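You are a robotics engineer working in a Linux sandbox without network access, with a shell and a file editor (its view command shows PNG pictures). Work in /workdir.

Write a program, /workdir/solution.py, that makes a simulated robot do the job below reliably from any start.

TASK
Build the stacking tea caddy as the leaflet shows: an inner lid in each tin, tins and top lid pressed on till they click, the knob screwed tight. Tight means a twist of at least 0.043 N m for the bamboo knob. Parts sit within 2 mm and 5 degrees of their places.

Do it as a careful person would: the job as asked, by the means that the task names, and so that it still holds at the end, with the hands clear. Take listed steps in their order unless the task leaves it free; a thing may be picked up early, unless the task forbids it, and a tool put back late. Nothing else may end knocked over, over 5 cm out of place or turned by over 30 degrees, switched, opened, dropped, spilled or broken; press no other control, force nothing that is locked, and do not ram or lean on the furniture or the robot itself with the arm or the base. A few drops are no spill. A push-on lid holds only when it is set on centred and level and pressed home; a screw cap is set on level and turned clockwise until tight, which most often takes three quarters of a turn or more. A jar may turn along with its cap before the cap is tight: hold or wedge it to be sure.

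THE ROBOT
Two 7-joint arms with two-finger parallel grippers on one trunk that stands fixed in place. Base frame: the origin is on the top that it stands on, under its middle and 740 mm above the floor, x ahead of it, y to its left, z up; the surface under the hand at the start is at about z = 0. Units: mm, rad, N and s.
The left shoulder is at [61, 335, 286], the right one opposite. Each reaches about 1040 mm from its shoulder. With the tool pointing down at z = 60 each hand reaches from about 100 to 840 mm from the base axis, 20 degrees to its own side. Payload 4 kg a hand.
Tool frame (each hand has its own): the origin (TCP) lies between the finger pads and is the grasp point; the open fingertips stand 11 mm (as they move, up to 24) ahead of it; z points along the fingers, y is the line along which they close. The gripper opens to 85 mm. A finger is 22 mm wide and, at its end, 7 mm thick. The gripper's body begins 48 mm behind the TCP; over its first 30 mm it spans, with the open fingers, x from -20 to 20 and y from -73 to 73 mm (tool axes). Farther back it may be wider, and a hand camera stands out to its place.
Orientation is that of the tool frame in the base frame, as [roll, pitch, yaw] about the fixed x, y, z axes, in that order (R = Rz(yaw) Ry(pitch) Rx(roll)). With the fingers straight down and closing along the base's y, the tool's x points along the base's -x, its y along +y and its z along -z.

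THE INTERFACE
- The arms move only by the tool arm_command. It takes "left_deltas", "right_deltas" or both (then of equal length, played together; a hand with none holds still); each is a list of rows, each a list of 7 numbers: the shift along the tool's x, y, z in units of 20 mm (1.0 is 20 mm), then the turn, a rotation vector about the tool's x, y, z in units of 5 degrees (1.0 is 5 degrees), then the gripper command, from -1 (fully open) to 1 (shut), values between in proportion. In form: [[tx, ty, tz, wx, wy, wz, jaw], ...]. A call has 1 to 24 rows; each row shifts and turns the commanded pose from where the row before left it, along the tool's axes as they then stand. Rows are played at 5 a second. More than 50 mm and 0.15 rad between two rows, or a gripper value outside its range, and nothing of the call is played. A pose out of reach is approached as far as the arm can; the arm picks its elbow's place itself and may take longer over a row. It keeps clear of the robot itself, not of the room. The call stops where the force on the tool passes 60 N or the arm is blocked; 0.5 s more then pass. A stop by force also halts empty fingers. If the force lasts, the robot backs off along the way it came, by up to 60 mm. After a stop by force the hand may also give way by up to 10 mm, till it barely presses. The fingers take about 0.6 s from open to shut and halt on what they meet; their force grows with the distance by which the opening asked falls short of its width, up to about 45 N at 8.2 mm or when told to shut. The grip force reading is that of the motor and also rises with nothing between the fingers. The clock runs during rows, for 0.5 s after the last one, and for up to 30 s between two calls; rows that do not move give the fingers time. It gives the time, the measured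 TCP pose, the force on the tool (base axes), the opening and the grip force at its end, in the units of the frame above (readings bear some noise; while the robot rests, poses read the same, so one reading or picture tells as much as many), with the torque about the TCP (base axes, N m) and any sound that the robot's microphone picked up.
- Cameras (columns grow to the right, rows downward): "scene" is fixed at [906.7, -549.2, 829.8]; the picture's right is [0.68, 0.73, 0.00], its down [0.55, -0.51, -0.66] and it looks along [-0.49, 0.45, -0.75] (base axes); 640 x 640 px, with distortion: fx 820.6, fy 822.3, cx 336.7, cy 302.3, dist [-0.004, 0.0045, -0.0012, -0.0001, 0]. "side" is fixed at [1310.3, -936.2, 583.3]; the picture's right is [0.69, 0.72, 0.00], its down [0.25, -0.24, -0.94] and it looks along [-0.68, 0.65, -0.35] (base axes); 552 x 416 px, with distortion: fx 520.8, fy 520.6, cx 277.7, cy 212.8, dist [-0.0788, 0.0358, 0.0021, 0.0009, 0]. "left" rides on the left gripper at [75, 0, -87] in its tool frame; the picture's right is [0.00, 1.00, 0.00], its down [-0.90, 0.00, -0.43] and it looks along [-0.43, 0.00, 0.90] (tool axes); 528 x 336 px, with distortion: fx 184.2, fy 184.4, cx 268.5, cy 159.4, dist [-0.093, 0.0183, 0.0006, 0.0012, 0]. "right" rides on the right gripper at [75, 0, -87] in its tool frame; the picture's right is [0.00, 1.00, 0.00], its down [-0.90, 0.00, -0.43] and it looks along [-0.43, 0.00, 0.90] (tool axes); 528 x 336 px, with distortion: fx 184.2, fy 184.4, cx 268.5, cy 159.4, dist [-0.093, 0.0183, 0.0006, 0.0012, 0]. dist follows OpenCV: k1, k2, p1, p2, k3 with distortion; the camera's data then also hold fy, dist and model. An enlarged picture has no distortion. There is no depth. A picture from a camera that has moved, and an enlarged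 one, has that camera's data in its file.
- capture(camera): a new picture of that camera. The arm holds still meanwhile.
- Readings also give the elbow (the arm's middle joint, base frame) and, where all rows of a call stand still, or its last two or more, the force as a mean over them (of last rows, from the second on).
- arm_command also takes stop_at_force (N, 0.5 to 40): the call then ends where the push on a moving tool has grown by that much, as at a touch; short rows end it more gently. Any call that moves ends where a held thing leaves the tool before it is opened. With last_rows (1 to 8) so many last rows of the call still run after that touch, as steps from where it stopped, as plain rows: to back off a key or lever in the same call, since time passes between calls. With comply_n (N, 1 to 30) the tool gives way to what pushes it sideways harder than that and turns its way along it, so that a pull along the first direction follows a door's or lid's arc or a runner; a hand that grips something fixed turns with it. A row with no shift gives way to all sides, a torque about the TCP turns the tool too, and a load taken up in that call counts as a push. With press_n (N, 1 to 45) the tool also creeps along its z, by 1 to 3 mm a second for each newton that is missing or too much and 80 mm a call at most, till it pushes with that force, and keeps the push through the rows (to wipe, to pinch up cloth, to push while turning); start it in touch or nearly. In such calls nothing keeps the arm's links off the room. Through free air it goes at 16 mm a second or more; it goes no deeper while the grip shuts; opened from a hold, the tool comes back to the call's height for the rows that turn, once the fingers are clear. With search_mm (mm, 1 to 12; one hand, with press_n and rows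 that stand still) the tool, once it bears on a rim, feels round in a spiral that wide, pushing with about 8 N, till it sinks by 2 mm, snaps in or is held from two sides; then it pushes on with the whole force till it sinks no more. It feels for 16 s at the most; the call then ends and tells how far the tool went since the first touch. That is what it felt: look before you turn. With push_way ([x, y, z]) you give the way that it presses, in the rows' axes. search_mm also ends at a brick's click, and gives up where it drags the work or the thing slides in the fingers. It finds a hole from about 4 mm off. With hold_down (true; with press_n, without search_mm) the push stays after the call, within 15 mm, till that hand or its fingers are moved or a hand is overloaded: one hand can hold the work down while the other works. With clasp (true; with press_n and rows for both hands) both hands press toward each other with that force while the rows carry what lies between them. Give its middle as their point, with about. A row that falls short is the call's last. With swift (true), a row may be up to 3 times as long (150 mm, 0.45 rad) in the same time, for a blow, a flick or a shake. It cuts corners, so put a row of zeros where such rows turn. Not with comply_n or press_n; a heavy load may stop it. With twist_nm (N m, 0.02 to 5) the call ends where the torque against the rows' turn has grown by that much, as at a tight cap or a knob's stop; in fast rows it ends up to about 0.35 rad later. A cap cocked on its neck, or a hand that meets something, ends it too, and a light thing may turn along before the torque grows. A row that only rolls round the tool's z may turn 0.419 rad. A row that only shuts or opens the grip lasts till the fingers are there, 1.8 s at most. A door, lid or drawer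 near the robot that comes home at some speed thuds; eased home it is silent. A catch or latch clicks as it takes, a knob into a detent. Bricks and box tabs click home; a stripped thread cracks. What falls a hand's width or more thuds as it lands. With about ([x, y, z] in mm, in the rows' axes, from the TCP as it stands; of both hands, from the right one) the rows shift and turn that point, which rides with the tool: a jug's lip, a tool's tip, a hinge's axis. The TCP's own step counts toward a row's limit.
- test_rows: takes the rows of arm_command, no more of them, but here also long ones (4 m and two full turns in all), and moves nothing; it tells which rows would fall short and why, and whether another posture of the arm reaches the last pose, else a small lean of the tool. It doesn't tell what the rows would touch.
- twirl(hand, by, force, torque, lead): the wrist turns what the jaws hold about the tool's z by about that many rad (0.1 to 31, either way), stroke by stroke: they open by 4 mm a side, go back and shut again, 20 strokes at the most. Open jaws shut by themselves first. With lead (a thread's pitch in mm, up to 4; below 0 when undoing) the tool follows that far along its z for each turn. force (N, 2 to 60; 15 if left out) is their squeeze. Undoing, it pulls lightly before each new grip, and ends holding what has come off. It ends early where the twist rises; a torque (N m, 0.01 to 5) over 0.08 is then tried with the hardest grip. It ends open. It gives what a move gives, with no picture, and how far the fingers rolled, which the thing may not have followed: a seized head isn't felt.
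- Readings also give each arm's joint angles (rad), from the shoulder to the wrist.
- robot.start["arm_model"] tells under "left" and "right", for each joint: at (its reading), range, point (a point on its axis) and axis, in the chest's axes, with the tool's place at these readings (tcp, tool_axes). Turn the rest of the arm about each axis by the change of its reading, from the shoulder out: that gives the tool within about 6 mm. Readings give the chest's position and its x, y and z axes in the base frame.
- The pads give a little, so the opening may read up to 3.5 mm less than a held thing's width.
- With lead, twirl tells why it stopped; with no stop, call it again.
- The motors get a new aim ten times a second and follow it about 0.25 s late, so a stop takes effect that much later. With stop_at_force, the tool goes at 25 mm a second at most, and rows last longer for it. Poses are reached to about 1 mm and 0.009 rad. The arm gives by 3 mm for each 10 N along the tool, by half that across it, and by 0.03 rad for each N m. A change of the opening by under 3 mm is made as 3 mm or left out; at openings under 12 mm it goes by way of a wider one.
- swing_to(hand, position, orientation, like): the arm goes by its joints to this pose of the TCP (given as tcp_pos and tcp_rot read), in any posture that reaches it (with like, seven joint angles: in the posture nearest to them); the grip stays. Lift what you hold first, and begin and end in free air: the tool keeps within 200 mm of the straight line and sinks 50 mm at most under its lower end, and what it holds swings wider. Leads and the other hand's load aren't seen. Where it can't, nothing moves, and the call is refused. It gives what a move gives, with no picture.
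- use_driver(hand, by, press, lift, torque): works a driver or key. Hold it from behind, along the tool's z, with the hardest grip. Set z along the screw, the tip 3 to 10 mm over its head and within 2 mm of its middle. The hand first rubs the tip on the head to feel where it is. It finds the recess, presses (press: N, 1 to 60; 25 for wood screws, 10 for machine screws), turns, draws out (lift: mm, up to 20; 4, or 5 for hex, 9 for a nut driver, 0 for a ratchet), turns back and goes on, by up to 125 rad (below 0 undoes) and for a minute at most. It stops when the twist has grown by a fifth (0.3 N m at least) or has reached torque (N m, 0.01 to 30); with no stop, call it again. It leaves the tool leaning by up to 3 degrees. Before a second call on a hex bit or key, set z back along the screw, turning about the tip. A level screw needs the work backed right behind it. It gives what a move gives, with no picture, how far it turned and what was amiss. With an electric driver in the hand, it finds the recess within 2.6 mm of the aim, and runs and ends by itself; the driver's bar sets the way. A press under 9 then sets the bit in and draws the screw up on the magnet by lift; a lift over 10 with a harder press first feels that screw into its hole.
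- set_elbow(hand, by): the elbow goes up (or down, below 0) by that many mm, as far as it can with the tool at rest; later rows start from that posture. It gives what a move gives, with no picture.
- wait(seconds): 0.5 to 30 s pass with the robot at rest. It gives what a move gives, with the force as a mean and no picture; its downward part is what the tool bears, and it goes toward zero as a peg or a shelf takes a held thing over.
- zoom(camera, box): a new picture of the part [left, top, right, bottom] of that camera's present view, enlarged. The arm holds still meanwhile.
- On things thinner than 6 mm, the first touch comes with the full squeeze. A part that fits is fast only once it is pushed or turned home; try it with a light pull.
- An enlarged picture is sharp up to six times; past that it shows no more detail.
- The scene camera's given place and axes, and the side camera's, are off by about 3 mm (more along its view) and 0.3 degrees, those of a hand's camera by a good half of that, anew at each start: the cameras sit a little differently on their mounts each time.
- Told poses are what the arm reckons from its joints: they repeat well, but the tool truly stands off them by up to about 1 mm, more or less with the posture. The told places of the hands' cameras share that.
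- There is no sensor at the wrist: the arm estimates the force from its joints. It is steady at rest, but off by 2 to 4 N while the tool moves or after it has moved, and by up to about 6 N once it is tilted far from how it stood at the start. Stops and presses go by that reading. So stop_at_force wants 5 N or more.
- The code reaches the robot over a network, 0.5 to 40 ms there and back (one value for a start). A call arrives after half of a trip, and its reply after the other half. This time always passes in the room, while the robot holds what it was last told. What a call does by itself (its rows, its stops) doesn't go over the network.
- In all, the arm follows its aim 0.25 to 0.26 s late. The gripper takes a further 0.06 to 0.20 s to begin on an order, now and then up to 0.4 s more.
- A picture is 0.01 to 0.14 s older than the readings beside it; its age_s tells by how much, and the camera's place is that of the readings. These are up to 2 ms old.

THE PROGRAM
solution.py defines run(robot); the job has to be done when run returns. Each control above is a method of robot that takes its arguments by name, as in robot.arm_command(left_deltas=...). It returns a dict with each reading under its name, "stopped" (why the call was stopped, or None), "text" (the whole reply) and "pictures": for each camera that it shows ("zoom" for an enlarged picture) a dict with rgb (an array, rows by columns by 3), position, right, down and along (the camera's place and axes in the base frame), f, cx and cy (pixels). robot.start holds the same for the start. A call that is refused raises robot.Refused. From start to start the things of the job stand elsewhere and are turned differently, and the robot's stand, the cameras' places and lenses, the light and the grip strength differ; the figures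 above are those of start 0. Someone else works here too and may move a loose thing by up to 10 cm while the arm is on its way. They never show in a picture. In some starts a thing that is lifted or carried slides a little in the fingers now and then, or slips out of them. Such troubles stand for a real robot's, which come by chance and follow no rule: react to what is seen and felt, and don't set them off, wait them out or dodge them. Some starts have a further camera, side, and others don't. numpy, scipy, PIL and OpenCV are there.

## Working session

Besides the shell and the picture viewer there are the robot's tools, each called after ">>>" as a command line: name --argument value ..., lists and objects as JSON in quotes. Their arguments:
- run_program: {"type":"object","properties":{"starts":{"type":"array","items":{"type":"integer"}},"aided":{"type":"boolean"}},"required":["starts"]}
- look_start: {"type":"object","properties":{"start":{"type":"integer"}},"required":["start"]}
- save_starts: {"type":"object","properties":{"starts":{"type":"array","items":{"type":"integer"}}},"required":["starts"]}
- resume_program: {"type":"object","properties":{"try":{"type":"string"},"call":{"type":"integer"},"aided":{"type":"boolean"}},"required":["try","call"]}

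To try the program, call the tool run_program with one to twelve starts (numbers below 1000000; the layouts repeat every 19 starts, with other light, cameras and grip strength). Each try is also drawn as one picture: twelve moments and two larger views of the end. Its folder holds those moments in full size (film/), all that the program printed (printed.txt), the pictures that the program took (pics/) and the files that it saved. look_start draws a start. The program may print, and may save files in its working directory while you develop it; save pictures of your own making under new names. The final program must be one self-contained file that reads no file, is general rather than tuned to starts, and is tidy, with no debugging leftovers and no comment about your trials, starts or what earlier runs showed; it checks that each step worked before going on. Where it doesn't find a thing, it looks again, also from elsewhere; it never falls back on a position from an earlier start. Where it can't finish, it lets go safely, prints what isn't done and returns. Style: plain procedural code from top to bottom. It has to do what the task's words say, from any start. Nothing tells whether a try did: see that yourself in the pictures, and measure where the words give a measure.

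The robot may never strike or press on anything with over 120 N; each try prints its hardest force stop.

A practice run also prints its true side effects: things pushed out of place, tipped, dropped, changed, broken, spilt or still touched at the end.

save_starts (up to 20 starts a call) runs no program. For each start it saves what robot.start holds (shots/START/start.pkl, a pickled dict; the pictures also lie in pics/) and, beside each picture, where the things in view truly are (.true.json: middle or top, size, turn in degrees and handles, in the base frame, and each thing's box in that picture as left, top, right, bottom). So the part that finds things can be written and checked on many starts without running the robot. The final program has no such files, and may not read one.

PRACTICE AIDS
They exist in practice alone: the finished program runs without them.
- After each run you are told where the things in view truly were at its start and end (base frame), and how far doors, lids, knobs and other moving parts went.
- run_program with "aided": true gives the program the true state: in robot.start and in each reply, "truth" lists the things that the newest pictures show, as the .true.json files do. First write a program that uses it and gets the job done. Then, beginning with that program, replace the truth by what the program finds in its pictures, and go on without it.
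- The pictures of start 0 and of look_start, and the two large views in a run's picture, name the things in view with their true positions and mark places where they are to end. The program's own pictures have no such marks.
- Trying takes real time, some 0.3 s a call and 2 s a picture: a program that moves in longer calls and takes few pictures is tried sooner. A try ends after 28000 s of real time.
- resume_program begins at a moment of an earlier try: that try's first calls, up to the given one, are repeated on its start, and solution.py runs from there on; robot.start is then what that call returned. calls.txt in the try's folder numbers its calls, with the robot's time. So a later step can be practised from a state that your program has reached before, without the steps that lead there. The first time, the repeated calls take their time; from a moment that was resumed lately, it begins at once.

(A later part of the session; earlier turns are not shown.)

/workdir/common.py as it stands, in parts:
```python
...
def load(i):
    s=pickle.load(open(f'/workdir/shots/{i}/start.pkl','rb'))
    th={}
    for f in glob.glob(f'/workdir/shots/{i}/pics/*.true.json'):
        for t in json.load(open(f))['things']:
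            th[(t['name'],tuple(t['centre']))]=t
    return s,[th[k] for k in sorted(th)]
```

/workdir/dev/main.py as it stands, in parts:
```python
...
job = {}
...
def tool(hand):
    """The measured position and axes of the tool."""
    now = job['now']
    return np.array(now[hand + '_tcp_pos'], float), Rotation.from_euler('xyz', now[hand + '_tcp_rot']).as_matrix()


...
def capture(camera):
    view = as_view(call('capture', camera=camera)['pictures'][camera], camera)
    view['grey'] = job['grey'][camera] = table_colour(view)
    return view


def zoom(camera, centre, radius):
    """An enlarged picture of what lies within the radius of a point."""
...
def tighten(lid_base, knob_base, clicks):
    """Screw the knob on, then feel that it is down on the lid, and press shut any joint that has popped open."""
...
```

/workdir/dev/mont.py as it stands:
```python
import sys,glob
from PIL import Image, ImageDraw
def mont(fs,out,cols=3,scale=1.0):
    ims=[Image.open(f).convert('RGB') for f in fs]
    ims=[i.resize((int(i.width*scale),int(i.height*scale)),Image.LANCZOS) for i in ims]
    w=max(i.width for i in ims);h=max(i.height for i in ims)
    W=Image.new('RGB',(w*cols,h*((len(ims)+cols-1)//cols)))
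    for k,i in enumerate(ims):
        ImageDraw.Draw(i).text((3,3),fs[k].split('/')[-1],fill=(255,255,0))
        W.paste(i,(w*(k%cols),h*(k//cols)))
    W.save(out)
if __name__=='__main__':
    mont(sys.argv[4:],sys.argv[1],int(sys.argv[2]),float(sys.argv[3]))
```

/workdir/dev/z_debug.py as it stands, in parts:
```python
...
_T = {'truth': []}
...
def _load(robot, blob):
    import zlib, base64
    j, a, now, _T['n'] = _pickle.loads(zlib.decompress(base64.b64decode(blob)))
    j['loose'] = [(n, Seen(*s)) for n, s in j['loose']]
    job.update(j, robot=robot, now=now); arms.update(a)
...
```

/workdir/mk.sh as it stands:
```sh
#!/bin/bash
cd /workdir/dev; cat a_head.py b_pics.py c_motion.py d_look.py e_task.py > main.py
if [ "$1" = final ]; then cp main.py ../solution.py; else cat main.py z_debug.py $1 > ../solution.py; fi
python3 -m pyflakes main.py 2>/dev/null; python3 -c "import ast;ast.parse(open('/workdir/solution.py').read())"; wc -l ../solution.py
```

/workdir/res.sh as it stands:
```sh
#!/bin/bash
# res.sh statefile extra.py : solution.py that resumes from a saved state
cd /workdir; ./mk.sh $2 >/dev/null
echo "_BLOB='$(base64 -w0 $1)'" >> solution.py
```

```bash
cd /workdir; ls runs/034_start17/pics | sed -n '1,200p' | tr '\n' ' '; grep -n "pop" runs/0*/printed.txt | head -30
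```

```text
000_left.json 000_left.png 000_right.json 000_right.png 000_scene.json 000_scene.png 000_side.json 000_side.png 008_scene.json 008_scene.png 009_zoom.json 009_zoom.png 010_zoom.json 010_zoom.png 011_zoom.json 011_zoom.png 012_zoom.json 012_zoom.png 013_zoom.json 013_zoom.png 014_zoom.json 014_zoom.png 015_zoom.json 015_zoom.png 016_zoom.json 016_zoom.png 017_zoom.json 017_zoom.png 021_left.json 021_left.png 024_zoom.json 024_zoom.png 028_zoom.json 028_zoom.png 031_zoom.json 031_zoom.png 038_right.json 038_right.png 040_zoom.json 040_zoom.png 044_zoom.json 044_zoom.png 047_zoom.json 047_zoom.png 049_zoom.json 049_zoom.png 050_right.json 050_right.png 051_zoom.json 051_zoom.png 054_zoom.json 054_zoom.png 064_zoom.json 064_zoom.png 068_scene.json 068_scene.png 069_zoom.json 069_zoom.png 073_zoom.json 073_zoom.png 075_zoom.json 075_zoom.png 078_zoom.json 078_zoom.png 084_zoom.json 084_zoom.png 092_zoom.json 092_zoom.png 109_zoom.json 109_zoom.png 111_zoom.json 111_zoom.png 117_zoom.json 117_zoom.png 125_zoom.json 125_zoom.png 127_zoom.json 127_zoom.png 133_zoom.json 133_zoom.png 141_zoom.json 141_zoom.png 158_zoom.json 158_zoom.png 160_zoom.json 160_zoom.png 166_zoom.json 166_zoom.png 173_zoom.json 173_zoom.png 176_zoom.json 176_zoom.png 181_zoom.json 181_zoom.png 189_zoom.json 189_zoom.png 208_zoom.json 208_zoom.png 210_zoom.json 210_zoom.png 215_zoom.json 215_zoom.png 223_zoom.json 223_zoom.png 225_zoom.json 225_zoom.png 231_zoom.json 231_zoom.png 239_zoom.json 239_zoom.png 255_zoom.json 255_zoom.png 257_zoom.json 257_zoom.png 262_zoom.json 262_zoom.png 270_zoom.json 270_zoom.png 272_zoom.json 272_zoom.png 279_zoom.json 279_zoom.png 529_zoom.json 529_zoom.png 554_zoom.json 554_zoom.png 560_zoom.json 560_zoom.png 586_zoom.json 586_zoom.png 595_zoom.json 595_zoom.png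 601_zoom.json 601_zoom.png 627_zoom.json 627_zoom.png runs/006_start0/printed.txt:111:press25 t 138.7 [472.  -47.4 188.5] F [-3.1, -2.4, 23.9] Tz 0.01 w 56.2 44.6 heard: snap, pop
runs/012_start1/printed.txt:50:   press [-5.9 -2.1 19.4] t 112.8 [469.9 -49.9 160.3] F [-4.9 -0.7 19. ] Tz -0.06 w 56.4 heard: snap, pop
runs/018_start0/printed.txt:6:heard: pop
runs/029_start1/printed.txt:53:[140 228]   !! heard: snap, pop
runs/034_start17/printed.txt:95:[254 379]   !! heard: pop
runs/034_start17/printed.txt:97:[258 386]   !! heard: pop
```

```bash
cd /workdir; cat > dev/x4.py <<'EOF'
_call2 = call
def call(control, **a):
    r = _call2(control, **a)
    if control == 'arm_command':
        n = job['now']
        print(_T['n'], 'L' if 'left_deltas' in a else 'R', 'LF', np.array(n['left_force']), 'LT', np.round(n['left_wrist_torque'], 2).tolist(), 'Lp', tool('left')[0], n['left_gripper_width'], '| RF', np.array(n['right_force']), 'RT', np.round(n['right_wrist_torque'], 2).tolist(), 'Rp', tool('right')[0], n['right_gripper_width'])
        if _T['n'] > 275: raise SystemExit
    return r
def run(robot):
    _load(robot, _BLOB)
    try: tighten(166, 189, 4)
    except SystemExit: pass
EOF
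./res.sh runs/034_start17/state_234_screw.bin x4.py
```

```text
(no output)
```

>>> resume_program --try "runs/034_start17" --call 234 --aided true

```text
start 17: the program ran to its end; ended at 414 s after 43 calls; force stops 0; side effects: caddy blue is still touched; caddy lid is still touched; picture: runs/035_start17/film.png
truly, at the start (base frame, mm): inner lid middle [436.0, -244.0, 8.0], turned 176.0 degrees; inner lid middle [350.0, -167.0, 8.0], turned -54.0 degrees; inner lid middle [614.0, -215.0, 8.0], turned 165.0 degrees; green stacking tin middle [646.0, -58.0, 29.0], turned 70.0 degrees; red stacking tin middle [448.0, 12.0, 29.0], turned 12.0 degrees; blue stacking tin middle [298.0, 47.0, 29.0], turned 158.0 degrees; top lid middle [855.0, -58.0, 17.0], turned 71.0 degrees; bamboo knob middle [535.0, 19.0, 13.0], turned -35.0 degrees; leaflet middle [509.0, 241.0, 133.0], turned -11.0 degrees; bamboo caddy foot middle [520.0, -100.0, 19.0], turned 0.0 degrees
truly, at the end (base frame, mm): inner lid middle [518.0, -100.0, 177.0], turned -167.0 degrees; inner lid middle [519.0, -101.0, 129.0], turned -57.0 degrees; inner lid middle [518.0, -101.0, 81.0], turned 180.0 degrees; green stacking tin middle [519.0, -100.0, 51.0], turned 83.0 degrees; red stacking tin middle [519.0, -100.0, 99.0], turned -3.0 degrees; blue stacking tin middle [519.0, -100.0, 147.0], turned 127.0 degrees; top lid middle [519.0, -100.0, 183.0], turned 79.0 degrees; bamboo knob middle [519.0, -100.0, 207.0], turned 22.0 degrees; bamboo caddy foot middle [519.0, -100.0, 19.0], turned 0.0 degrees; leaflet middle [509.0, 241.0, 133.0], turned -11.0 degrees
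 1. ] RT [0.02, 0.09, -0.01] Rp [ 519.4 -106.4  179.2] 56.3
262 L LF [0.2 0.2 0.6] LT [-0.01, -0.05, -0.05] Lp [ 518.8 -100.1  222.9] 37.7 | RF [1.8 0.9 1. ] RT [0.01, 0.09, 0.01] Rp [ 519.4 -106.4  179.2] 56.3
263 L LF [ 0.3 -1.1  1.6] LT [0.14, -0.08, -0.1] Lp [ 518.3 -100.2  224.9] 37.1 | RF [1.9 1.  1. ] RT [0.0, 0.1, 0.02] Rp [ 519.4 -106.4  179.2] 56.3
264 L LF [ 0.7 -0.3  1.3] LT [0.04, -0.06, -0.09] Lp [ 518.5 -100.1  225. ] 28.1 | RF [1.9 1.  1. ] RT [-0.1, 0.13, 0.04] Rp [ 519.4 -106.4  179.2] 56.3
265 L LF [0.5 0.7 5.2] LT [-0.01, -0.08, -0.18] Lp [ 518.8 -100.2  224.8] 28.1 | RF [1.8 0.7 1. ] RT [-0.11, 0.12, 0.01] Rp [ 519.4 -106.4  179.2] 56.3
266 L LF [-0.7 -0.2  0.8] LT [0.0, -0.25, -0.15] Lp [ 518.4 -100.5  222.6] 37.1 | RF [2.1 0.8 1. ] RT [-0.1, 0.24, 0.04] Rp [ 519.4 -106.4  179.2] 56.3
267 L LF [0.  0.1 1.5] LT [0.01, -0.01, -0.07] Lp [ 518.4 -100.9  224.2] 37.1 | RF [2.3 0.9 0.8] RT [-0.08, 0.25, 0.05] Rp [ 519.4 -106.4  179.2] 56.3
268 L LF [0.6 0.  1.1] LT [0.02, 0.02, -0.08] Lp [ 518.7 -100.8  224.2] 27.5 | RF [1.9 0.7 0.7] RT [-0.08, 0.15, 0.16] Rp [ 519.4 -106.4  179.2] 56.3
269 L LF [0.2 0.6 3.2] LT [-0.03, -0.09, -0.09] Lp [ 518.6 -100.9  224.1] 27.5 | RF [2.2 0.7 0.7] RT [-0.09, 0.16, 0.16] Rp [ 519.4 -106.4  179.2] 56.3
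270 L LF [-0.6 -0.1  0.8] LT [0.08, -0.22, -0.02] Lp [ 518.4 -100.5  222.5] 36.8 | RF [2.3 0.7 0.6] RT [-0.08, 0.18, 0.17] Rp [ 519.4 -106.4  179.2] 56.3
271 L LF [-1.2 -1.1  0.6] LT [0.2, -0.16, 0.04] Lp [ 518.9 -100.4  224.7] 36.8 | RF [2.4 0.8 0.7] RT [-0.08, 0.18, 0.18] Rp [ 519.4 -106.4  179.2] 56.3
272 L LF [-1.4 -1.1  0.8] LT [0.19, -0.2, 0.04] Lp [ 518.9 -100.4  224.7] 27.3 | RF [2.4 0.8 0.6] RT [-0.07, 0.18, 0.18] Rp [ 519.4 -106.4  179.2] 56.3
273 L LF [0.3 0.3 4.3] LT [-0.01, -0.09, -0.12] Lp [ 518.9 -100.5  224.6] 27.3 | RF [2.2 0.7 0.7] RT [-0.09, 0.17, 0.16] Rp [ 519.4 -106.4  179.2] 56.3
274 L LF [-1.2  0.2  0.3] LT [-0.06, -0.3, -0.12] Lp [ 518.1 -100.4  222.9] 37.7 | RF [2.3 0.7 0.7] RT [-0.09, 0.17, 0.17] Rp [ 519.4 -106.4  179.2] 56.3
275 L LF [-1.9  2.1  0.3] LT [-0.34, -0.44, -0.08] Lp [ 518.5 -100.7  224.7] 37.7 | RF [2.3 0.7 0.8] RT [-0.09, 0.17, 0.16] Rp [ 519.4 -106.4  179.2] 56.3
276 L LF [-1.5  1.4  0.2] LT [-0.24, -0.45, -0.06] Lp [ 518.7 -100.5  224.7] 28.1 | RF [2.  0.7 0.6] RT [-0.11, 0.14, 0.16] Rp [ 519.3 -106.4  179.2] 56.3
277 L LF [-1.8  1.3  0. ] LT [-0.23, -0.45, -0.05] Lp [ 518.7 -100.6  224.6] 41.2 | RF [2.1 0.7 0.7] RT [-0.13, 0.16, 0.15] Rp [ 519.4 -106.4  179.2] 56.3
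```

```bash
cd /workdir; cut -c1-200 runs/035_start17/printed.txt | head -42
```

```text
235 R LF [-0.1  0.7  1.4] LT [-0.02, -0.08, 0.05] Lp [290.9 550.2 389.6] 85.3 | RF [ 0.  -0.3 -0.8] RT [-0.06, 0.1, 0.11] Rp [ 519.  -100.1  275.4] 44.4
[236 345]   stack right knob m 0.64 [ 519.2 -100.7    2.9] tilt 0.2 err [ 0.2  0.3 -0.3] tilt 0
237 R LF [-0.1  0.5  1.3] LT [0.0, -0.08, 0.06] Lp [290.8 550.3 389.6] 85.3 | RF [1.1 3.2 1.1] RT [-0.49, 0.0, -0.16] Rp [ 519.5 -155.4  205. ] 84.7
238 R LF [0.  0.4 1.5] LT [0.02, -0.07, 0.05] Lp [290.9 550.2 389.6] 85.3 | RF [0.3 0.7 0.1] RT [-0.13, -0.02, -0.27] Rp [ 519.1 -105.7  178. ] 84.7
239 R LF [0.1 0.7 1.3] LT [-0.02, -0.06, 0.06] Lp [290.9 550.2 389.6] 85.3 | RF [2.1 0.6 1.4] RT [-0.28, -0.06, -0.06] Rp [ 519.2 -106.3  179.3] 56.3
240 L LF [-0.2  0.6  1.5] LT [-0.06, -0.06, -0.05] Lp [449.3  23.7 335.3] 44.4 | RF [1.9 0.7 1.5] RT [-0.26, -0.09, -0.08] Rp [ 519.2 -106.2  179.3] 56.3
241 L LF [-0.2  0.1  1.6] LT [0.08, -0.06, -0.04] Lp [ 520.1 -101.   276.1] 44.4 | RF [2.1 0.6 1.3] RT [-0.23, -0.09, -0.07] Rp [ 519.2 -106.2  179.3] 56.3
[242 361]   stack left knob m 0.60 [ 518.6 -100.5    3.3] tilt 0.5 err [ 0.6 -0.6  0. ] tilt 0
243 L LF [0.1 0.1 1.1] LT [-0.06, -0.05, -0.09] Lp [ 520.  -101.3  276.2] 44.4 | RF [2.  0.8 1.5] RT [-0.27, -0.09, -0.08] Rp [ 519.1 -106.2  179.3] 56.3
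244 L LF [-0.4  0.2  1. ] LT [0.02, -0.16, -0.04] Lp [ 519.4 -100.7  238.4] 44.4 | RF [2.1 0.7 1.4] RT [-0.25, -0.07, -0.05] Rp [ 519.1 -106.2  179.3] 56.3
245 L LF [0.6 1.3 0.9] LT [-0.13, -0.05, -0.06] Lp [ 519.2 -101.   234. ] 44.4 | RF [2.1 0.5 1.3] RT [-0.24, -0.07, -0.05] Rp [ 519.1 -106.2  179.3] 56.3
246 L LF [-0.3  0.3  1.3] LT [0.05, -0.17, -0.06] Lp [ 518.5 -100.2  229.9] 44.4 | RF [2.  0.6 1.4] RT [-0.24, -0.08, -0.06] Rp [ 519.1 -106.2  179.3] 56.3
247 L LF [0.  0.2 0.6] LT [0.08, -0.19, -0.09] Lp [ 519.3 -100.8  225.6] 44.4 | RF [1.9 0.7 1.4] RT [-0.25, -0.08, -0.07] Rp [ 519.1 -106.2  179.3] 56.3
248 L LF [-0.6  0.4  1.7] LT [0.05, -0.27, -0.11] Lp [ 518.7 -100.5  225.6] 27.5 | RF [2.3 0.8 1.3] RT [-0.26, -0.01, -0.03] Rp [ 519.2 -106.2  179.3] 56.3
249 L LF [0.3 0.  4.8] LT [0.08, -0.07, -0.09] Lp [ 518.6 -100.9  225.3] 27.3 | RF [2.1 0.5 0.9] RT [-0.04, 0.08, -0.05] Rp [ 519.4 -106.5  179.2] 56.3
250 L LF [ 0.7 -0.4  1.8] LT [0.1, -0.02, -0.15] Lp [ 518.7 -100.1  222.9] 37.7 | RF [1.8 0.7 1. ] RT [-0.05, 0.08, -0.04] Rp [ 519.4 -106.3  179.2] 56.3
251 L LF [-0.1  0.1  1.1] LT [0.03, -0.15, 0.05] Lp [ 518.5 -100.7  224.4] 37.7 | RF [1.7 0.9 1.1] RT [-0.05, 0.08, -0.05] Rp [ 519.4 -106.4  179.2] 56.3
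252 L LF [0.3 0.6 1.2] LT [-0.07, -0.14, 0.03] Lp [ 518.7 -100.6  224.6] 28.1 | RF [1.4 0.7 0.8] RT [0.03, 0.1, -0.01] Rp [ 519.4 -106.4  179.2] 56.3
253 L LF [-0.5  0.2  4. ] LT [0.06, -0.12, -0.04] Lp [ 518.7 -100.6  224.4] 28.1 | RF [1.8 0.5 0.9] RT [0.03, 0.12, 0.01] Rp [ 519.4 -106.4  179.2] 56.3
254 L LF [0.  0.6 1.3] LT [-0.05, -0.05, -0.01] Lp [ 518.5 -100.4  222.6] 36.8 | RF [1.7 1.  0.8] RT [0.01, 0.12, 0.0] Rp [ 519.4 -106.4  179.2] 56.3
255 L LF [ 0.5 -0.3  1.1] LT [0.0, -0.05, -0.07] Lp [ 518.4 -100.5  224.6] 36.8 | RF [1.6 0.7 0.8] RT [0.04, 0.11, -0.03] Rp [ 519.4 -106.4  179.2] 56.3
256 L LF [ 0.8 -0.8  0.7] LT [0.06, -0.06, -0.07] Lp [ 518.6 -100.4  224.7] 27.5 | RF [1.7 1.  1. ] RT [0.0, 0.07, 0.02] Rp [ 519.4 -106.4  179.2] 56.3
257 L LF [-1.   1.2  4.2] LT [-0.05, -0.2, -0.11] Lp [ 518.6 -100.5  224.5] 27.5 | RF [1.7 0.6 0.9] RT [0.03, 0.08, -0.02] Rp [ 519.4 -106.5  179.2] 56.3
258 L LF [-0.4 -0.1  1. ] LT [0.07, -0.2, -0.12] Lp [ 518.2 -100.8  223. ] 36.8 | RF [1.8 0.9 1.2] RT [-0.03, 0.08, -0.01] Rp [ 519.4 -106.4  179.2] 56.3
259 L LF [ 0.4 -0.1  0.4] LT [0.05, 0.0, -0.07] Lp [ 518.8 -100.2  224.4] 36.8 | RF [2.  1.  1.1] RT [-0.01, 0.11, 0.02] Rp [ 519.4 -106.4  179.2] 56.3
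260 L LF [0.8 0.  0.3] LT [0.03, 0.05, -0.07] Lp [ 518.8 -100.2  224.5] 27.3 | RF [1.8 0.7 1. ] RT [0.02, 0.09, 0.01] Rp [ 519.4 -106.4  179.2] 56.3
261 L LF [-0.7 -0.2  3.8] LT [0.06, -0.19, -0.06] Lp [ 519.  -100.3  224.3] 27.3 | RF [1.7 0.9 1. ] RT [0.02, 0.09, -0.01] Rp [ 519.4 -106.4  179.2] 56.3
262 L LF [0.2 0.2 0.6] LT [-0.01, -0.05, -0.05] Lp [ 518.8 -100.1  222.9] 37.7 | RF [1.8 0.9 1. ] RT [0.01, 0.09, 0.01] Rp [ 519.4 -106.4  179.2] 56.3
263 L LF [ 0.3 -1.1  1.6] LT [0.14, -0.08, -0.1] Lp [ 518.3 -100.2  224.9] 37.1 | RF [1.9 1.  1. ] RT [0.0, 0.1, 0.02] Rp [ 519.4 -106.4  179.2] 56.3
264 L LF [ 0.7 -0.3  1.3] LT [0.04, -0.06, -0.09] Lp [ 518.5 -100.1  225. ] 28.1 | RF [1.9 1.  1. ] RT [-0.1, 0.13, 0.04] Rp [ 519.4 -106.4  179.2] 56.3
265 L LF [0.5 0.7 5.2] LT [-0.01, -0.08, -0.18] Lp [ 518.8 -100.2  224.8] 28.1 | RF [1.8 0.7 1. ] RT [-0.11, 0.12, 0.01] Rp [ 519.4 -106.4  179.2] 56.3
266 L LF [-0.7 -0.2  0.8] LT [0.0, -0.25, -0.15] Lp [ 518.4 -100.5  222.6] 37.1 | RF [2.1 0.8 1. ] RT [-0.1, 0.24, 0.04] Rp [ 519.4 -106.4  179.2] 56.3
267 L LF [0.  0.1 1.5] LT [0.01, -0.01, -0.07] Lp [ 518.4 -100.9  224.2] 37.1 | RF [2.3 0.9 0.8] RT [-0.08, 0.25, 0.05] Rp [ 519.4 -106.4  179.2] 56.3
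268 L LF [0.6 0.  1.1] LT [0.02, 0.02, -0.08] Lp [ 518.7 -100.8  224.2] 27.5 | RF [1.9 0.7 0.7] RT [-0.08, 0.15, 0.16] Rp [ 519.4 -106.4  179.2] 56.3
269 L LF [0.2 0.6 3.2] LT [-0.03, -0.09, -0.09] Lp [ 518.6 -100.9  224.1] 27.5 | RF [2.2 0.7 0.7] RT [-0.09, 0.16, 0.16] Rp [ 519.4 -106.4  179.2] 56.3
270 L LF [-0.6 -0.1  0.8] LT [0.08, -0.22, -0.02] Lp [ 518.4 -100.5  222.5] 36.8 | RF [2.3 0.7 0.6] RT [-0.08, 0.18, 0.17] Rp [ 519.4 -106.4  179.2] 56.3
271 L LF [-1.2 -1.1  0.6] LT [0.2, -0.16, 0.04] Lp [ 518.9 -100.4  224.7] 36.8 | RF [2.4 0.8 0.7] RT [-0.08, 0.18, 0.18] Rp [ 519.4 -106.4  179.2] 56.3
272 L LF [-1.4 -1.1  0.8] LT [0.19, -0.2, 0.04] Lp [ 518.9 -100.4  224.7] 27.3 | RF [2.4 0.8 0.6] RT [-0.07, 0.18, 0.18] Rp [ 519.4 -106.4  179.2] 56.3
273 L LF [0.3 0.3 4.3] LT [-0.01, -0.09, -0.12] Lp [ 518.9 -100.5  224.6] 27.3 | RF [2.2 0.7 0.7] RT [-0.09, 0.17, 0.16] Rp [ 519.4 -106.4  179.2] 56.3
274 L LF [-1.2  0.2  0.3] LT [-0.06, -0.3, -0.12] Lp [ 518.1 -100.4  222.9] 37.7 | RF [2.3 0.7 0.7] RT [-0.09, 0.17, 0.17] Rp [ 519.4 -106.4  179.2] 56.3
275 L LF [-1.9  2.1  0.3] LT [-0.34, -0.44, -0.08] Lp [ 518.5 -100.7  224.7] 37.7 | RF [2.3 0.7 0.8] RT [-0.09, 0.17, 0.16] Rp [ 519.4 -106.4  179.2] 56.3
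276 L LF [-1.5  1.4  0.2] LT [-0.24, -0.45, -0.06] Lp [ 518.7 -100.5  224.7] 28.1 | RF [2.  0.7 0.6] RT [-0.11, 0.14, 0.16] Rp [ 519.3 -106.4  179.2] 56.3
```

```bash
cd /workdir; cat > solution.py <<'EOF'
import numpy as np
def run(robot):
    print(robot.start['text'])
    r = robot.capture(camera='scene')
    for t in r['truth']: print(t['name'], t['centre'], t['tilt'], t.get('box'))
    t = [t for t in r['truth'] if t['name'] == 'top lid']
    from math import hypot
    v = r['pictures']['scene']
    for cam in ('scene', 'side', 'right'):
        v = robot.capture(camera=cam)['pictures'][cam]
        d = np.array([519, -100, 180.]) - v['position']
        z = d @ np.array(v['along'])
        u, w = v['cx'] + v['f'] * (d @ np.array(v['right'])) / z, v['cy'] + v['f'] * (d @ np.array(v['down'])) / z
        h = 60 * v['f'] / z
        robot.zoom(camera=cam, box=[int(max(0, u - h)), int(max(0, w - h)), int(u + h), int(w + h)])
    r = robot.arm_command(right_deltas=[[0,0,0,0,0,0,-1]]*3)
    print(r['text'])
    r = robot.capture(camera='scene')
    for t in r['truth']: print(t['name'], t['centre'], t['tilt'], t.get('box'))
EOF
```

```text
(no output)
```

>>> resume_program --try "runs/034_start17" --call 258 --aided true

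```text
start 17: the program ran to its end; ended at 388 s after 9 calls; force stops 0; side effects: none; picture: runs/036_start17/film.png
truly, at the start (base frame, mm): inner lid middle [436.0, -244.0, 8.0], turned 176.0 degrees; inner lid middle [350.0, -167.0, 8.0], turned -54.0 degrees; inner lid middle [614.0, -215.0, 8.0], turned 165.0 degrees; green stacking tin middle [646.0, -58.0, 29.0], turned 70.0 degrees; red stacking tin middle [448.0, 12.0, 29.0], turned 12.0 degrees; blue stacking tin middle [298.0, 47.0, 29.0], turned 158.0 degrees; top lid middle [855.0, -58.0, 17.0], turned 71.0 degrees; bamboo knob middle [535.0, 19.0, 13.0], turned -35.0 degrees; leaflet middle [509.0, 241.0, 133.0], turned -11.0 degrees; bamboo caddy foot middle [520.0, -100.0, 19.0], turned 0.0 degrees
truly, at the end (base frame, mm): green stacking tin middle [519.0, -100.0, 51.0], turned 82.0 degrees; red stacking tin middle [519.0, -100.0, 99.0], turned -3.0 degrees; blue stacking tin middle [519.0, -100.0, 147.0], turned 127.0 degrees; top lid middle [519.0, -100.0, 184.0], turned 78.0 degrees; bamboo knob middle [519.0, -100.0, 209.0], turned -179.0 degrees; bamboo caddy foot middle [519.0, -100.0, 19.0], turned -1.0 degrees; leaflet middle [509.0, 241.0, 133.0], turned -11.0 degrees
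clock: 385.8
left_tcp_pos: [518.8, -101.4, 225.1]
left_tcp_rot: [3.138, -0.002, -1.927]
left_force: [-0.3, 0.2, 1.0]
left_mean force: [-0.22, 0.1, 1.28]
left_wrist_torque: [0.14, -0.14, -0.02]
left_gripper_width: 36.8
left_gripper_force: 0.0
left_joint angles: [0.574, 0.906, -0.525, 0.791, 0.403, 1.522, 0.988]
left_elbow: [340.1, 156.0, 548.0]
right_tcp_pos: [519.5, -105.3, 179.6]
right_tcp_rot: [3.14, 1.08, -1.571]
right_force: [0.4, 2.9, 1.7]
right_mean force: [0.63, 3.06, 1.24]
right_wrist_torque: [-0.1, 0.09, -0.19]
right_gripper_width: 56.0
right_gripper_force: 41.3
right_joint angles: [-0.374, 0.819, -0.412, 1.791, -1.002, 0.984, -0.744]
right_elbow: [342.1, -447.2, 575.0]
left joints allow a turn about the tool's z of: [2.269, -4.363]
chest position: [0.2, 0.0, 286.0]
chest axes: [[1.0, 0.0, 0.0], [0.0, 1.0, 0.0], [0.0, 0.0, 1.0]]
heard: pop
green stacking tin [519.0, -100.0, 51.0] 0 None
red stacking tin [519.0, -100.0, 99.0] 0 None
blue stacking tin [519.0, -100.0, 147.0] 0 None
top lid [519.0, -101.0, 184.0] 0 None
bamboo knob [519.0, -101.0, 209.0] 0 None
bamboo caddy foot [519.0, -100.0, 19.0] 0 None
leaflet [509.0, 241.0, 133.0] 0 None
clock: 387.5
left_tcp_pos: [518.9, -101.5, 225.3]
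left_tcp_rot: [3.138, -0.002, -1.927]
left_force: [-0.1, 0.1, 0.9]
left_mean force: [-0.23, 0.15, 1.02]
left_wrist_torque: [0.15, -0.11, -0.02]
left_gripper_width: 36.8
left_gripper_force: 0.1
left_joint angles: [0.574, 0.906, -0.525, 0.791, 0.403, 1.522, 0.988]
left_elbow: [340.1, 156.0, 548.0]
right_tcp_pos: [519.5, -105.3, 179.5]
right_tcp_rot: [3.14, 1.08, -1.573]
right_force: [0.7, 2.1, -0.4]
right_mean force: [0.62, 2.26, 0.01]
right_wrist_torque: [-0.03, 0.06, 0.07]
right_gripper_width: 85.3
right_gripper_force: 0.0
right_joint angles: [-0.374, 0.819, -0.412, 1.791, -1.004, 0.984, -0.744]
right_elbow: [342.1, -447.2, 575.0]
right joints allow a turn about the tool's z of: [2.443, -5.585]
chest position: [0.2, 0.0, 286.0]
chest axes: [[1.0, 0.0, 0.0], [0.0, 1.0, 0.0], [0.0, 0.0, 1.0]]
green stacking tin [519.0, -100.0, 51.0] 0 None
red stacking tin [519.0, -100.0, 99.0] 0 None
blue stacking tin [519.0, -100.0, 147.0] 0 None
top lid [519.0, -100.0, 184.0] 0 None
bamboo knob [519.0, -100.0, 209.0] 0 None
bamboo caddy foot [519.0, -100.0, 19.0] 0 None
leaflet [509.0, 241.0, 133.0] 0 None
```

```bash
cd /workdir; ls runs/036_start17/pics/*zoom.png; python3 dev/mont.py /tmp/m.png 3 1 runs/036_start17/pics/*zoom.png
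```

```text
runs/036_start17/pics/303_zoom.png
runs/036_start17/pics/305_zoom.png
runs/036_start17/pics/307_zoom.png
```

View /tmp/m.png

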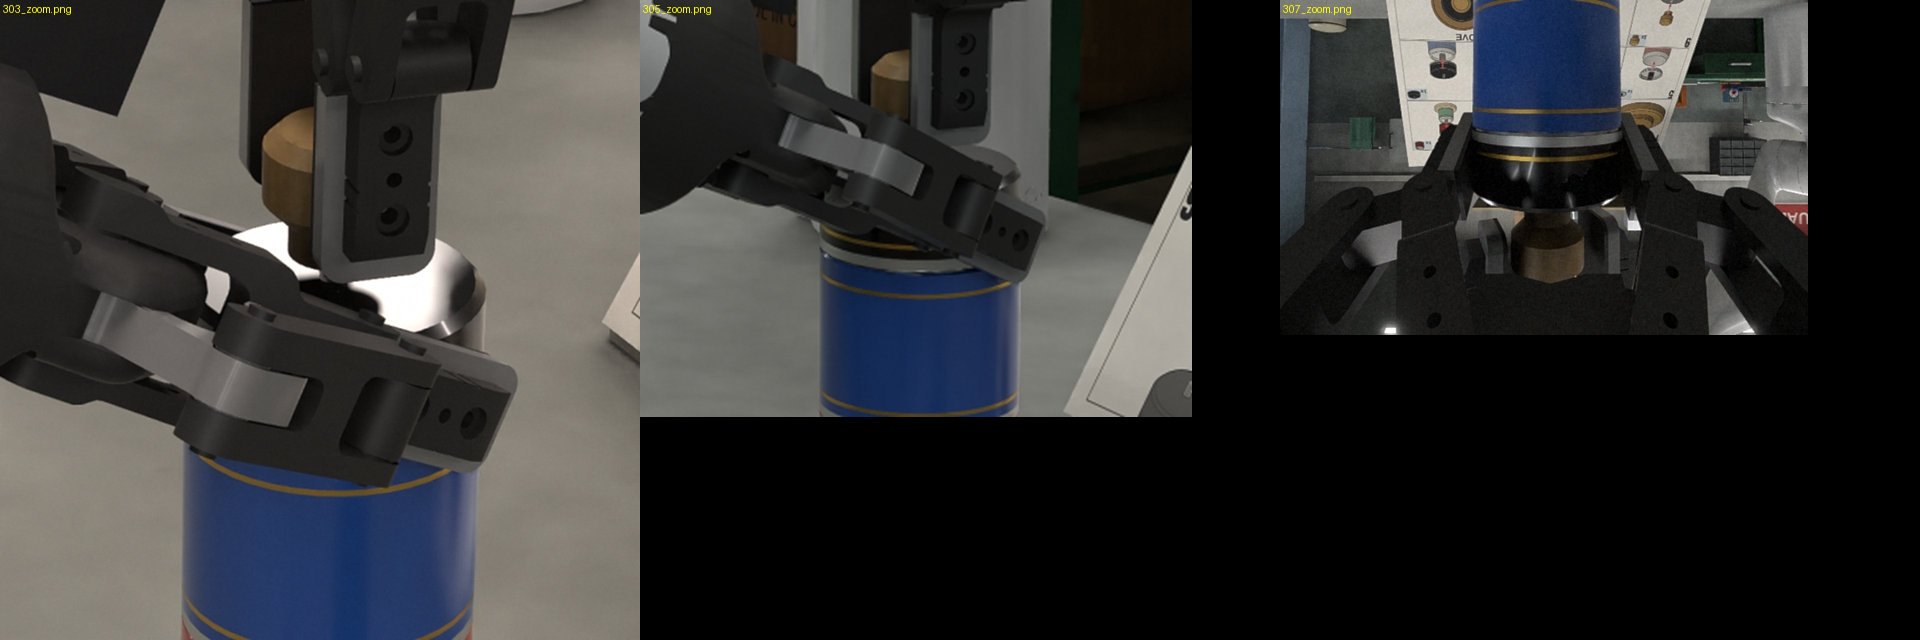

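```bash
cd /workdir; for r in 028 029 031; do ls -d runs/${r}_*; f=$(ls -d runs/${r}_* | head -1); grep -n -A12 "^def holding_pose" $f/solution.py; done; grep -n "heard" runs/029_start1/printed.txt; sed -n 45,60p runs/029_start1/printed.txt
```

```text
runs/028_start0
runs/029_start1
runs/029_start14
runs/029_start2
runs/029_start4
runs/029_start8
runs/029_start9
runs/031_start14
runs/031_start2
runs/031_start4
runs/031_start9
24:[60 107]   !! heard: snap
38:[99 162]   !! heard: snap
53:[140 228]   !! heard: snap, pop
54:[141 230]   !! heard: snap
68:[181 289]   !! heard: snap
[113 183]   stack right inner lid m 0.55 [470.1 -49.8  -1.2] tilt 1.5 err [-0.8 -0.8 -1. ] tilt 0
[118 196]   stack left inner lid m 0.64 [470.7 -48.9  -2.2] tilt 0.5 err [-0.3  0.1 -2. ] tilt 0
[120 200]   see blue tin m 0.55 [ 257.4 -178.5   28.5] tilt 0.0 err [ 0.4 -1.5 -0.5] tilt 0
[120 200] GRASP blue tin left [ 257.4 -178.5   42. ] turn 0 tilt 0
[125 210]   held blue tin m 0.50 moved [-0.5  0.5  1.5] pitch -0.5 w 56.0 err [-0.3 -0.6 -1.8] tilt 0
[130 216]   feel False [ 0.5 -0.5  3. ] F [0.3 0.5 5.6]
[133 219]   stack left blue tin m 0.54 [470.6 -49.6  -1.5] tilt 0.6 err [-0.3 -0.7 -1. ] tilt 0
[135 222]   feel True [ 0.2 -0.9  5.8] F [ 0.3 -0.7  0.7]
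[140 228]   !! heard: snap, pop
[141 230]   !! heard: snap
[142 231]   press True steps 6 clicks 3 z 198.0 w 40.0
[143 232]   !! stopped in row 3 (left hand): the held thing left the tool; the commanded pose is now the measured one
[145 236]   see inner lid m 0.62 [553.8  85.2   8.2] tilt 0.0 err [ 0.8 -0.8  0.2] tilt 0
[145 236] GRASP inner lid left [553.8  85.2  30. ] turn 0 tilt 0
[150 246]   held inner lid m 0.46 moved [-0.6  0.7  1.8] pitch 0.2 w 12.8 err [ 0.1 -0.9 -2. ] tilt 0
[155 252]   feel True [-0.5 -0.4  3.6] F [0.  1.2 1.1]
```

```bash
cd /workdir; grep -n "GRASP\|swing\|!!" runs/034_start14/printed.txt | cut -c1-170; cat dev/kin.py; python3 - <<'EOF'
import pickle
s=pickle.load(open('/workdir/shots/0/start.pkl','rb'))
for h in ('left','right'):
    m=s['arm_model'][h]
    print(h, m if not isinstance(m,dict) else {k:v for k,v in m.items()})
EOF
```

```text
1:[3 13]   swing right [0.286, -0.028, 1.044, 1.606, 0.019, 1.55, -0.007]
23:[38 72] GRASP green tin right [ 454.3 -172.6   42. ] turn 30 tilt 0
28:[59 101]   !! heard: snap
29:[60 102]   !! stopped in row 6 (right hand): the held thing left the tool; the commanded pose is now the measured one
33:[65 108] GRASP inner lid right [ 560.8 -159.4   30. ] turn 0 tilt 0
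38:[79 126] GRASP red tin right [375.7 116.6  42. ] turn 0 tilt 0
43:[100 155]   !! heard: snap
44:[101 157]   !! stopped in row 6 (right hand): the held thing left the tool; the commanded pose is now the measured one
48:[106 162] GRASP inner lid right [ 256.8 -114.    30. ] turn 0 tilt 0
51:[115 180]   swing right [-0.119, -0.007, 0.651, 1.602, 0.003, 1.546, 0.007]
54:[121 193] GRASP inner lid left [ 99.7 -94.7  30. ] turn 45 tilt 0
59:[135 213] GRASP blue tin left [239.4   6.4  42. ] turn 0 tilt 0
66:[161 247]   !! heard: snap
73:[174 270] GRASP inner lid left [158.  -99.7  30. ] turn 0 tilt 0
78:[188 291] GRASP top lid left [630.  -52.3  22. ] turn 0 tilt 0
83:[210 321]   !! heard: snap
87:[216 330] GRASP knob left [586.   -0.5  27.8] turn -99 tilt -15
91:[231 361]   swing left [-1.82, 0.646, -1.936, 1.559, -2.527, -1.798, 2.339]
92:knob: swing_to was refused: it found no way there; nothing moved
95:[248 394]   !! left hand out of reach, approached as far as the arm can: row 5 (row 5: joint 6, 7 at its end (1 is at the shoulder); short by 1.0 mm and 0.105 rad)
96:[250 396]   !! left hand out of reach, approached as far as the arm can: row 1 (row 1: joint 6, 7 at its end (1 is at the shoulder); short by 16.0 mm and 0.017 rad)
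98:[253 402]   !! left hand out of reach, approached as far as the arm can: row 1 (row 1: joint 6, 7 at its end (1 is at the shoulder); short by 21.0 mm and 0.017 rad)
100:[255 404]   !! left hand out of reach, approached as far as the arm can: row 1 (row 1: joint 6, 7 at its end (1 is at the shoulder); short by 10.0 mm and 0.017 rad)
101:[259 414]   swing left [-1.765, 0.74, -2.002, 1.574, -2.466, -1.852, 2.238]
102:[260 417]   swing right [0.009, -0.012, 0.778, 1.604, 0.007, 1.548, 0.007]
import numpy as np, pickle
from scipy.spatial.transform import Rotation as Rot
np.set_printoptions(precision=3,suppress=True,linewidth=150)
def down(yaw=0,tilt=0):
    return Rot.from_euler('z',yaw).as_matrix()@Rot.from_euler('y',-tilt).as_matrix()@np.diag([-1.,1,-1])
def fk(m,chest,q):
    R=np.eye(3);t=np.array(chest,float);P=[];A=[]
    for a,p,d in zip(np.array(m['axis']),np.array(m['point']),np.array(q)-m['at']):
        P.append(R@p+t);A.append(R@a)
        Rj=Rot.from_rotvec(a/np.linalg.norm(a)*d).as_matrix()
        t=t+R@(p-Rj@p);R=R@Rj
    return R@m['tcp']+t,R@np.array(m['tool_axes']).T,np.array(P),np.array(A)
if __name__=='__main__':
  for st in (0,14):
    s=pickle.load(open(f'../shots/{st}/start.pkl','rb'))
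    for h in ('left','right'):
        m=s['arm_model'][h]
        for q in ([0,0.4,0,1.5,0,1.2416,0],[0,0.4,0,1.5,0,1.2416,1.0],[0.5,0.4,0,1.5,0,1.2416,0],[0,0,0,0,0,0,0]):
            p,R,P,A=fk(m,s['chest position'],q)
            print(st,h,q,p,'z',R[:,2],'yaw',np.arctan2(-R[1,0],-R[0,0]).round(3))
    print(P)
left {'at': [0.10856, 0.37472, -0.5147, 1.60308, 0.19338, 1.21423, 2.48133], 'range': [[-3.05433, 3.05433], [-2.19911, 2.19911], [-3.05433, 3.05433], [0.03491, 2.53073], [-3.05433, 3.05433], [-2.04204, 2.04204], [-3.05433, 3.05433]], 'point': [[60.0, 330.0, -128.3], [60.6, 335.3, 0.0], [137.8, 333.3, 195.8], [210.8, 319.8, 392.8], [361.5, 194.6, 321.3], [439.8, 133.5, 284.4], [439.8, 133.3, 116.9]], 'axis': [[0.0, 0.0, -1.0], [0.1084, 0.9941, 0.0], [0.3638, -0.0397, 0.9306], [0.5498, 0.8156, -0.1801], [0.7398, -0.5756, -0.3484], [0.6141, 0.7892, 0.0001], [0.0006, -0.0004, -1.0]], 'slides': [False, False, False, False, False, False, False], 'tcp': [439.8, 133.3, -25.1], 'tool_axes': [[-1.0, 0.0009, -0.0006], [0.0009, 1.0, -0.0004], [0.0006, -0.0004, -1.0]]}
right {'at': [-0.77248, 0.63495, -1.49418, 1.56696, 0.6339, 1.52769, 2.40716], 'range': [[-3.05433, 3.05433], [-2.19911, 2.19911], [-3.05433, 3.05433], [0.03491, 2.53073], [-3.05433, 3.05433], [-2.04204, 2.04204], [-3.05433, 3.05433]], 'point': [[60.0, -330.0, -128.3], [56.2, -333.8, 0.0], [141.2, -425.5, 169.4], [227.2, -508.7, 342.6], [378.5, -365.2, 337.5], [456.9, -294.2, 333.0], [456.9, -294.0, 165.6]], 'axis': [[0.0, 0.0, 1.0], [0.6979, 0.7162, 0.0], [-0.4248, 0.4139, -0.8051], [-0.5215, 0.6151, 0.5914], [-0.7416, -0.6695, 0.0424], [-0.6701, 0.7423, -0.0004], [-0.0008, -0.0001, 1.0]], 'slides': [False, False, False, False, False, False, False], 'tcp': [457.0, -294.0, 23.5], 'tool_axes': [[-1.0, 0.0001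, -0.0008], [0.0001, 1.0, 0.0002], [0.0008, 0.0001, -1.0]]}
```

```bash
cd /workdir; cat > solution.py <<'EOF'
import numpy as np
from scipy.spatial.transform import Rotation
def frame(heading, tilt):
    return Rotation.from_euler('ZY', [heading, -tilt]).as_matrix() @ np.diag([1.0, -1, -1])
def run(robot):
    s = robot.start
    print(s['left_tcp_pos'], s['left_tcp_rot'], s['left_joint angles'], s['right_joint angles'])
    for position in ([290, 550, 390], [290, 550, 390], [290, 550, 390], [290, 550, 440], [330, 600, 440], [250, 600, 390]):
        h = np.arctan2(position[1] - 330, position[0] - 60)
        try:
            r = robot.swing_to(hand='left', position=position, orientation=Rotation.from_matrix(frame(h, 0)).as_euler('xyz').tolist(), like=[-0.76, 0, 0, 1.57, 0, 1.57, 0])
            print(position, r['text'])
            break
        except robot.Refused as e:
            print(position, 'refused', e)
EOF
sed -n 225,236p runs/034_start14/calls.txt; sed -n 255,263p runs/034_start14/calls.txt
```

```text
225 347.6 s arm_command
226 349.7 s arm_command
227 350.6 s arm_command
228 355.1 s arm_command
229 355.1 s zoom
230 357.3 s arm_command
231 361.4 s arm_command
232 365.1 s arm_command
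233 367.2 s arm_command
234 367.2 s zoom
235 372.6 s arm_command
236 373.3 s arm_command
255 404.5 s arm_command
256 405.2 s arm_command
257 406.5 s arm_command
258 409.4 s arm_command
259 413.5 s arm_command
260 417.0 s arm_command
261 419.8 s swing_to
```

>>> resume_program --try "runs/034_start14" --call 231

```text
start 14: the program ran to its end; ended at 373 s after 4 calls; force stops 0; side effects: none; picture: runs/037_start14/film.png
truly, at the start (base frame, mm): inner lid middle [258.0, -115.0, 8.0], turned -28.0 degrees; inner lid middle [101.0, -95.0, 8.0], turned -61.0 degrees; inner lid middle [561.0, -160.0, 8.0], turned 36.0 degrees; green stacking tin middle [455.0, -173.0, 29.0], turned -73.0 degrees; red stacking tin middle [377.0, 117.0, 29.0], turned 158.0 degrees; blue stacking tin middle [240.0, 6.0, 29.0], turned -44.0 degrees; top lid middle [631.0, -53.0, 17.0], turned -8.0 degrees; bamboo knob middle [591.0, 4.0, 14.0], turned 139.0 degrees; bamboo caddy foot middle [420.0, -50.0, 19.0], turned 0.0 degrees; leaflet middle [697.0, 235.0, 20.0], turned 11.0 degrees
truly, at the end (base frame, mm): inner lid middle [419.0, -49.0, 177.0], turned 1.0 degrees; inner lid middle [419.0, -49.0, 129.0], turned -68.0 degrees; inner lid middle [419.0, -49.0, 81.0], turned 55.0 degrees; green stacking tin middle [419.0, -49.0, 51.0], turned -87.0 degrees; red stacking tin middle [419.0, -49.0, 99.0], turned 142.0 degrees; blue stacking tin middle [419.0, -49.0, 147.0], turned -30.0 degrees; top lid middle [419.0, -49.0, 183.0], turned -21.0 degrees; bamboo knob middle [419.0, -49.0, 208.0], turned -87.0 degrees
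[290.0, 550.2, 389.8] [-3.142, 0.0, 0.764] [-1.82, 0.646, -1.936, 1.559, -2.527, -1.798, 2.339] [-0.12, -0.009, 0.649, 1.6, 0.005, 1.55, 0.007]
[290, 550, 390] refused it found no way there; nothing moved
[290, 550, 390] refused it found no way there; nothing moved
[290, 550, 390] refused it found no way there; nothing moved
[290, 550, 440] clock: 373.3
left_tcp_pos: [289.8, 550.1, 439.8]
left_tcp_rot: [-3.14, 0.002, 0.763]
left_force: [0.4, -0.7, 0.4]
left_wrist_torque: [0.06, 0.08, -0.03]
left_gripper_width: 44.5
left_gripper_force: 0.0
left_joint angles: [-0.934, 0.023, -0.171, 1.41, 0.005, 1.71, 0.0]
left_elbow: [61.2, 339.8, 707.1]
right_tcp_pos: [290.0, -550.4, 389.9]
right_tcp_rot: [-3.141, 0.001, -0.763]
right_force: [1.6, 0.0, 0.5]
right_wrist_torque: [0.09, 0.12, 0.06]
right_gripper_width: 12.9
right_gripper_force: 0.0
right_joint angles: [-0.12, -0.009, 0.649, 1.6, 0.005, 1.55, 0.007]
right_elbow: [59.9, -337.0, 707.1]
chest position: [0.1, -0.0, 285.7]
chest axes: [[1.0, 0.0, 0.0], [0.0, 1.0, 0.0], [0.0, 0.0, 1.0]]
```

```bash
cd /workdir; python3 dev/mont.py /tmp/m.png 3 1 runs/034_start17/pics/{047,073,075}_zoom.png
```

```text
(no output)
```

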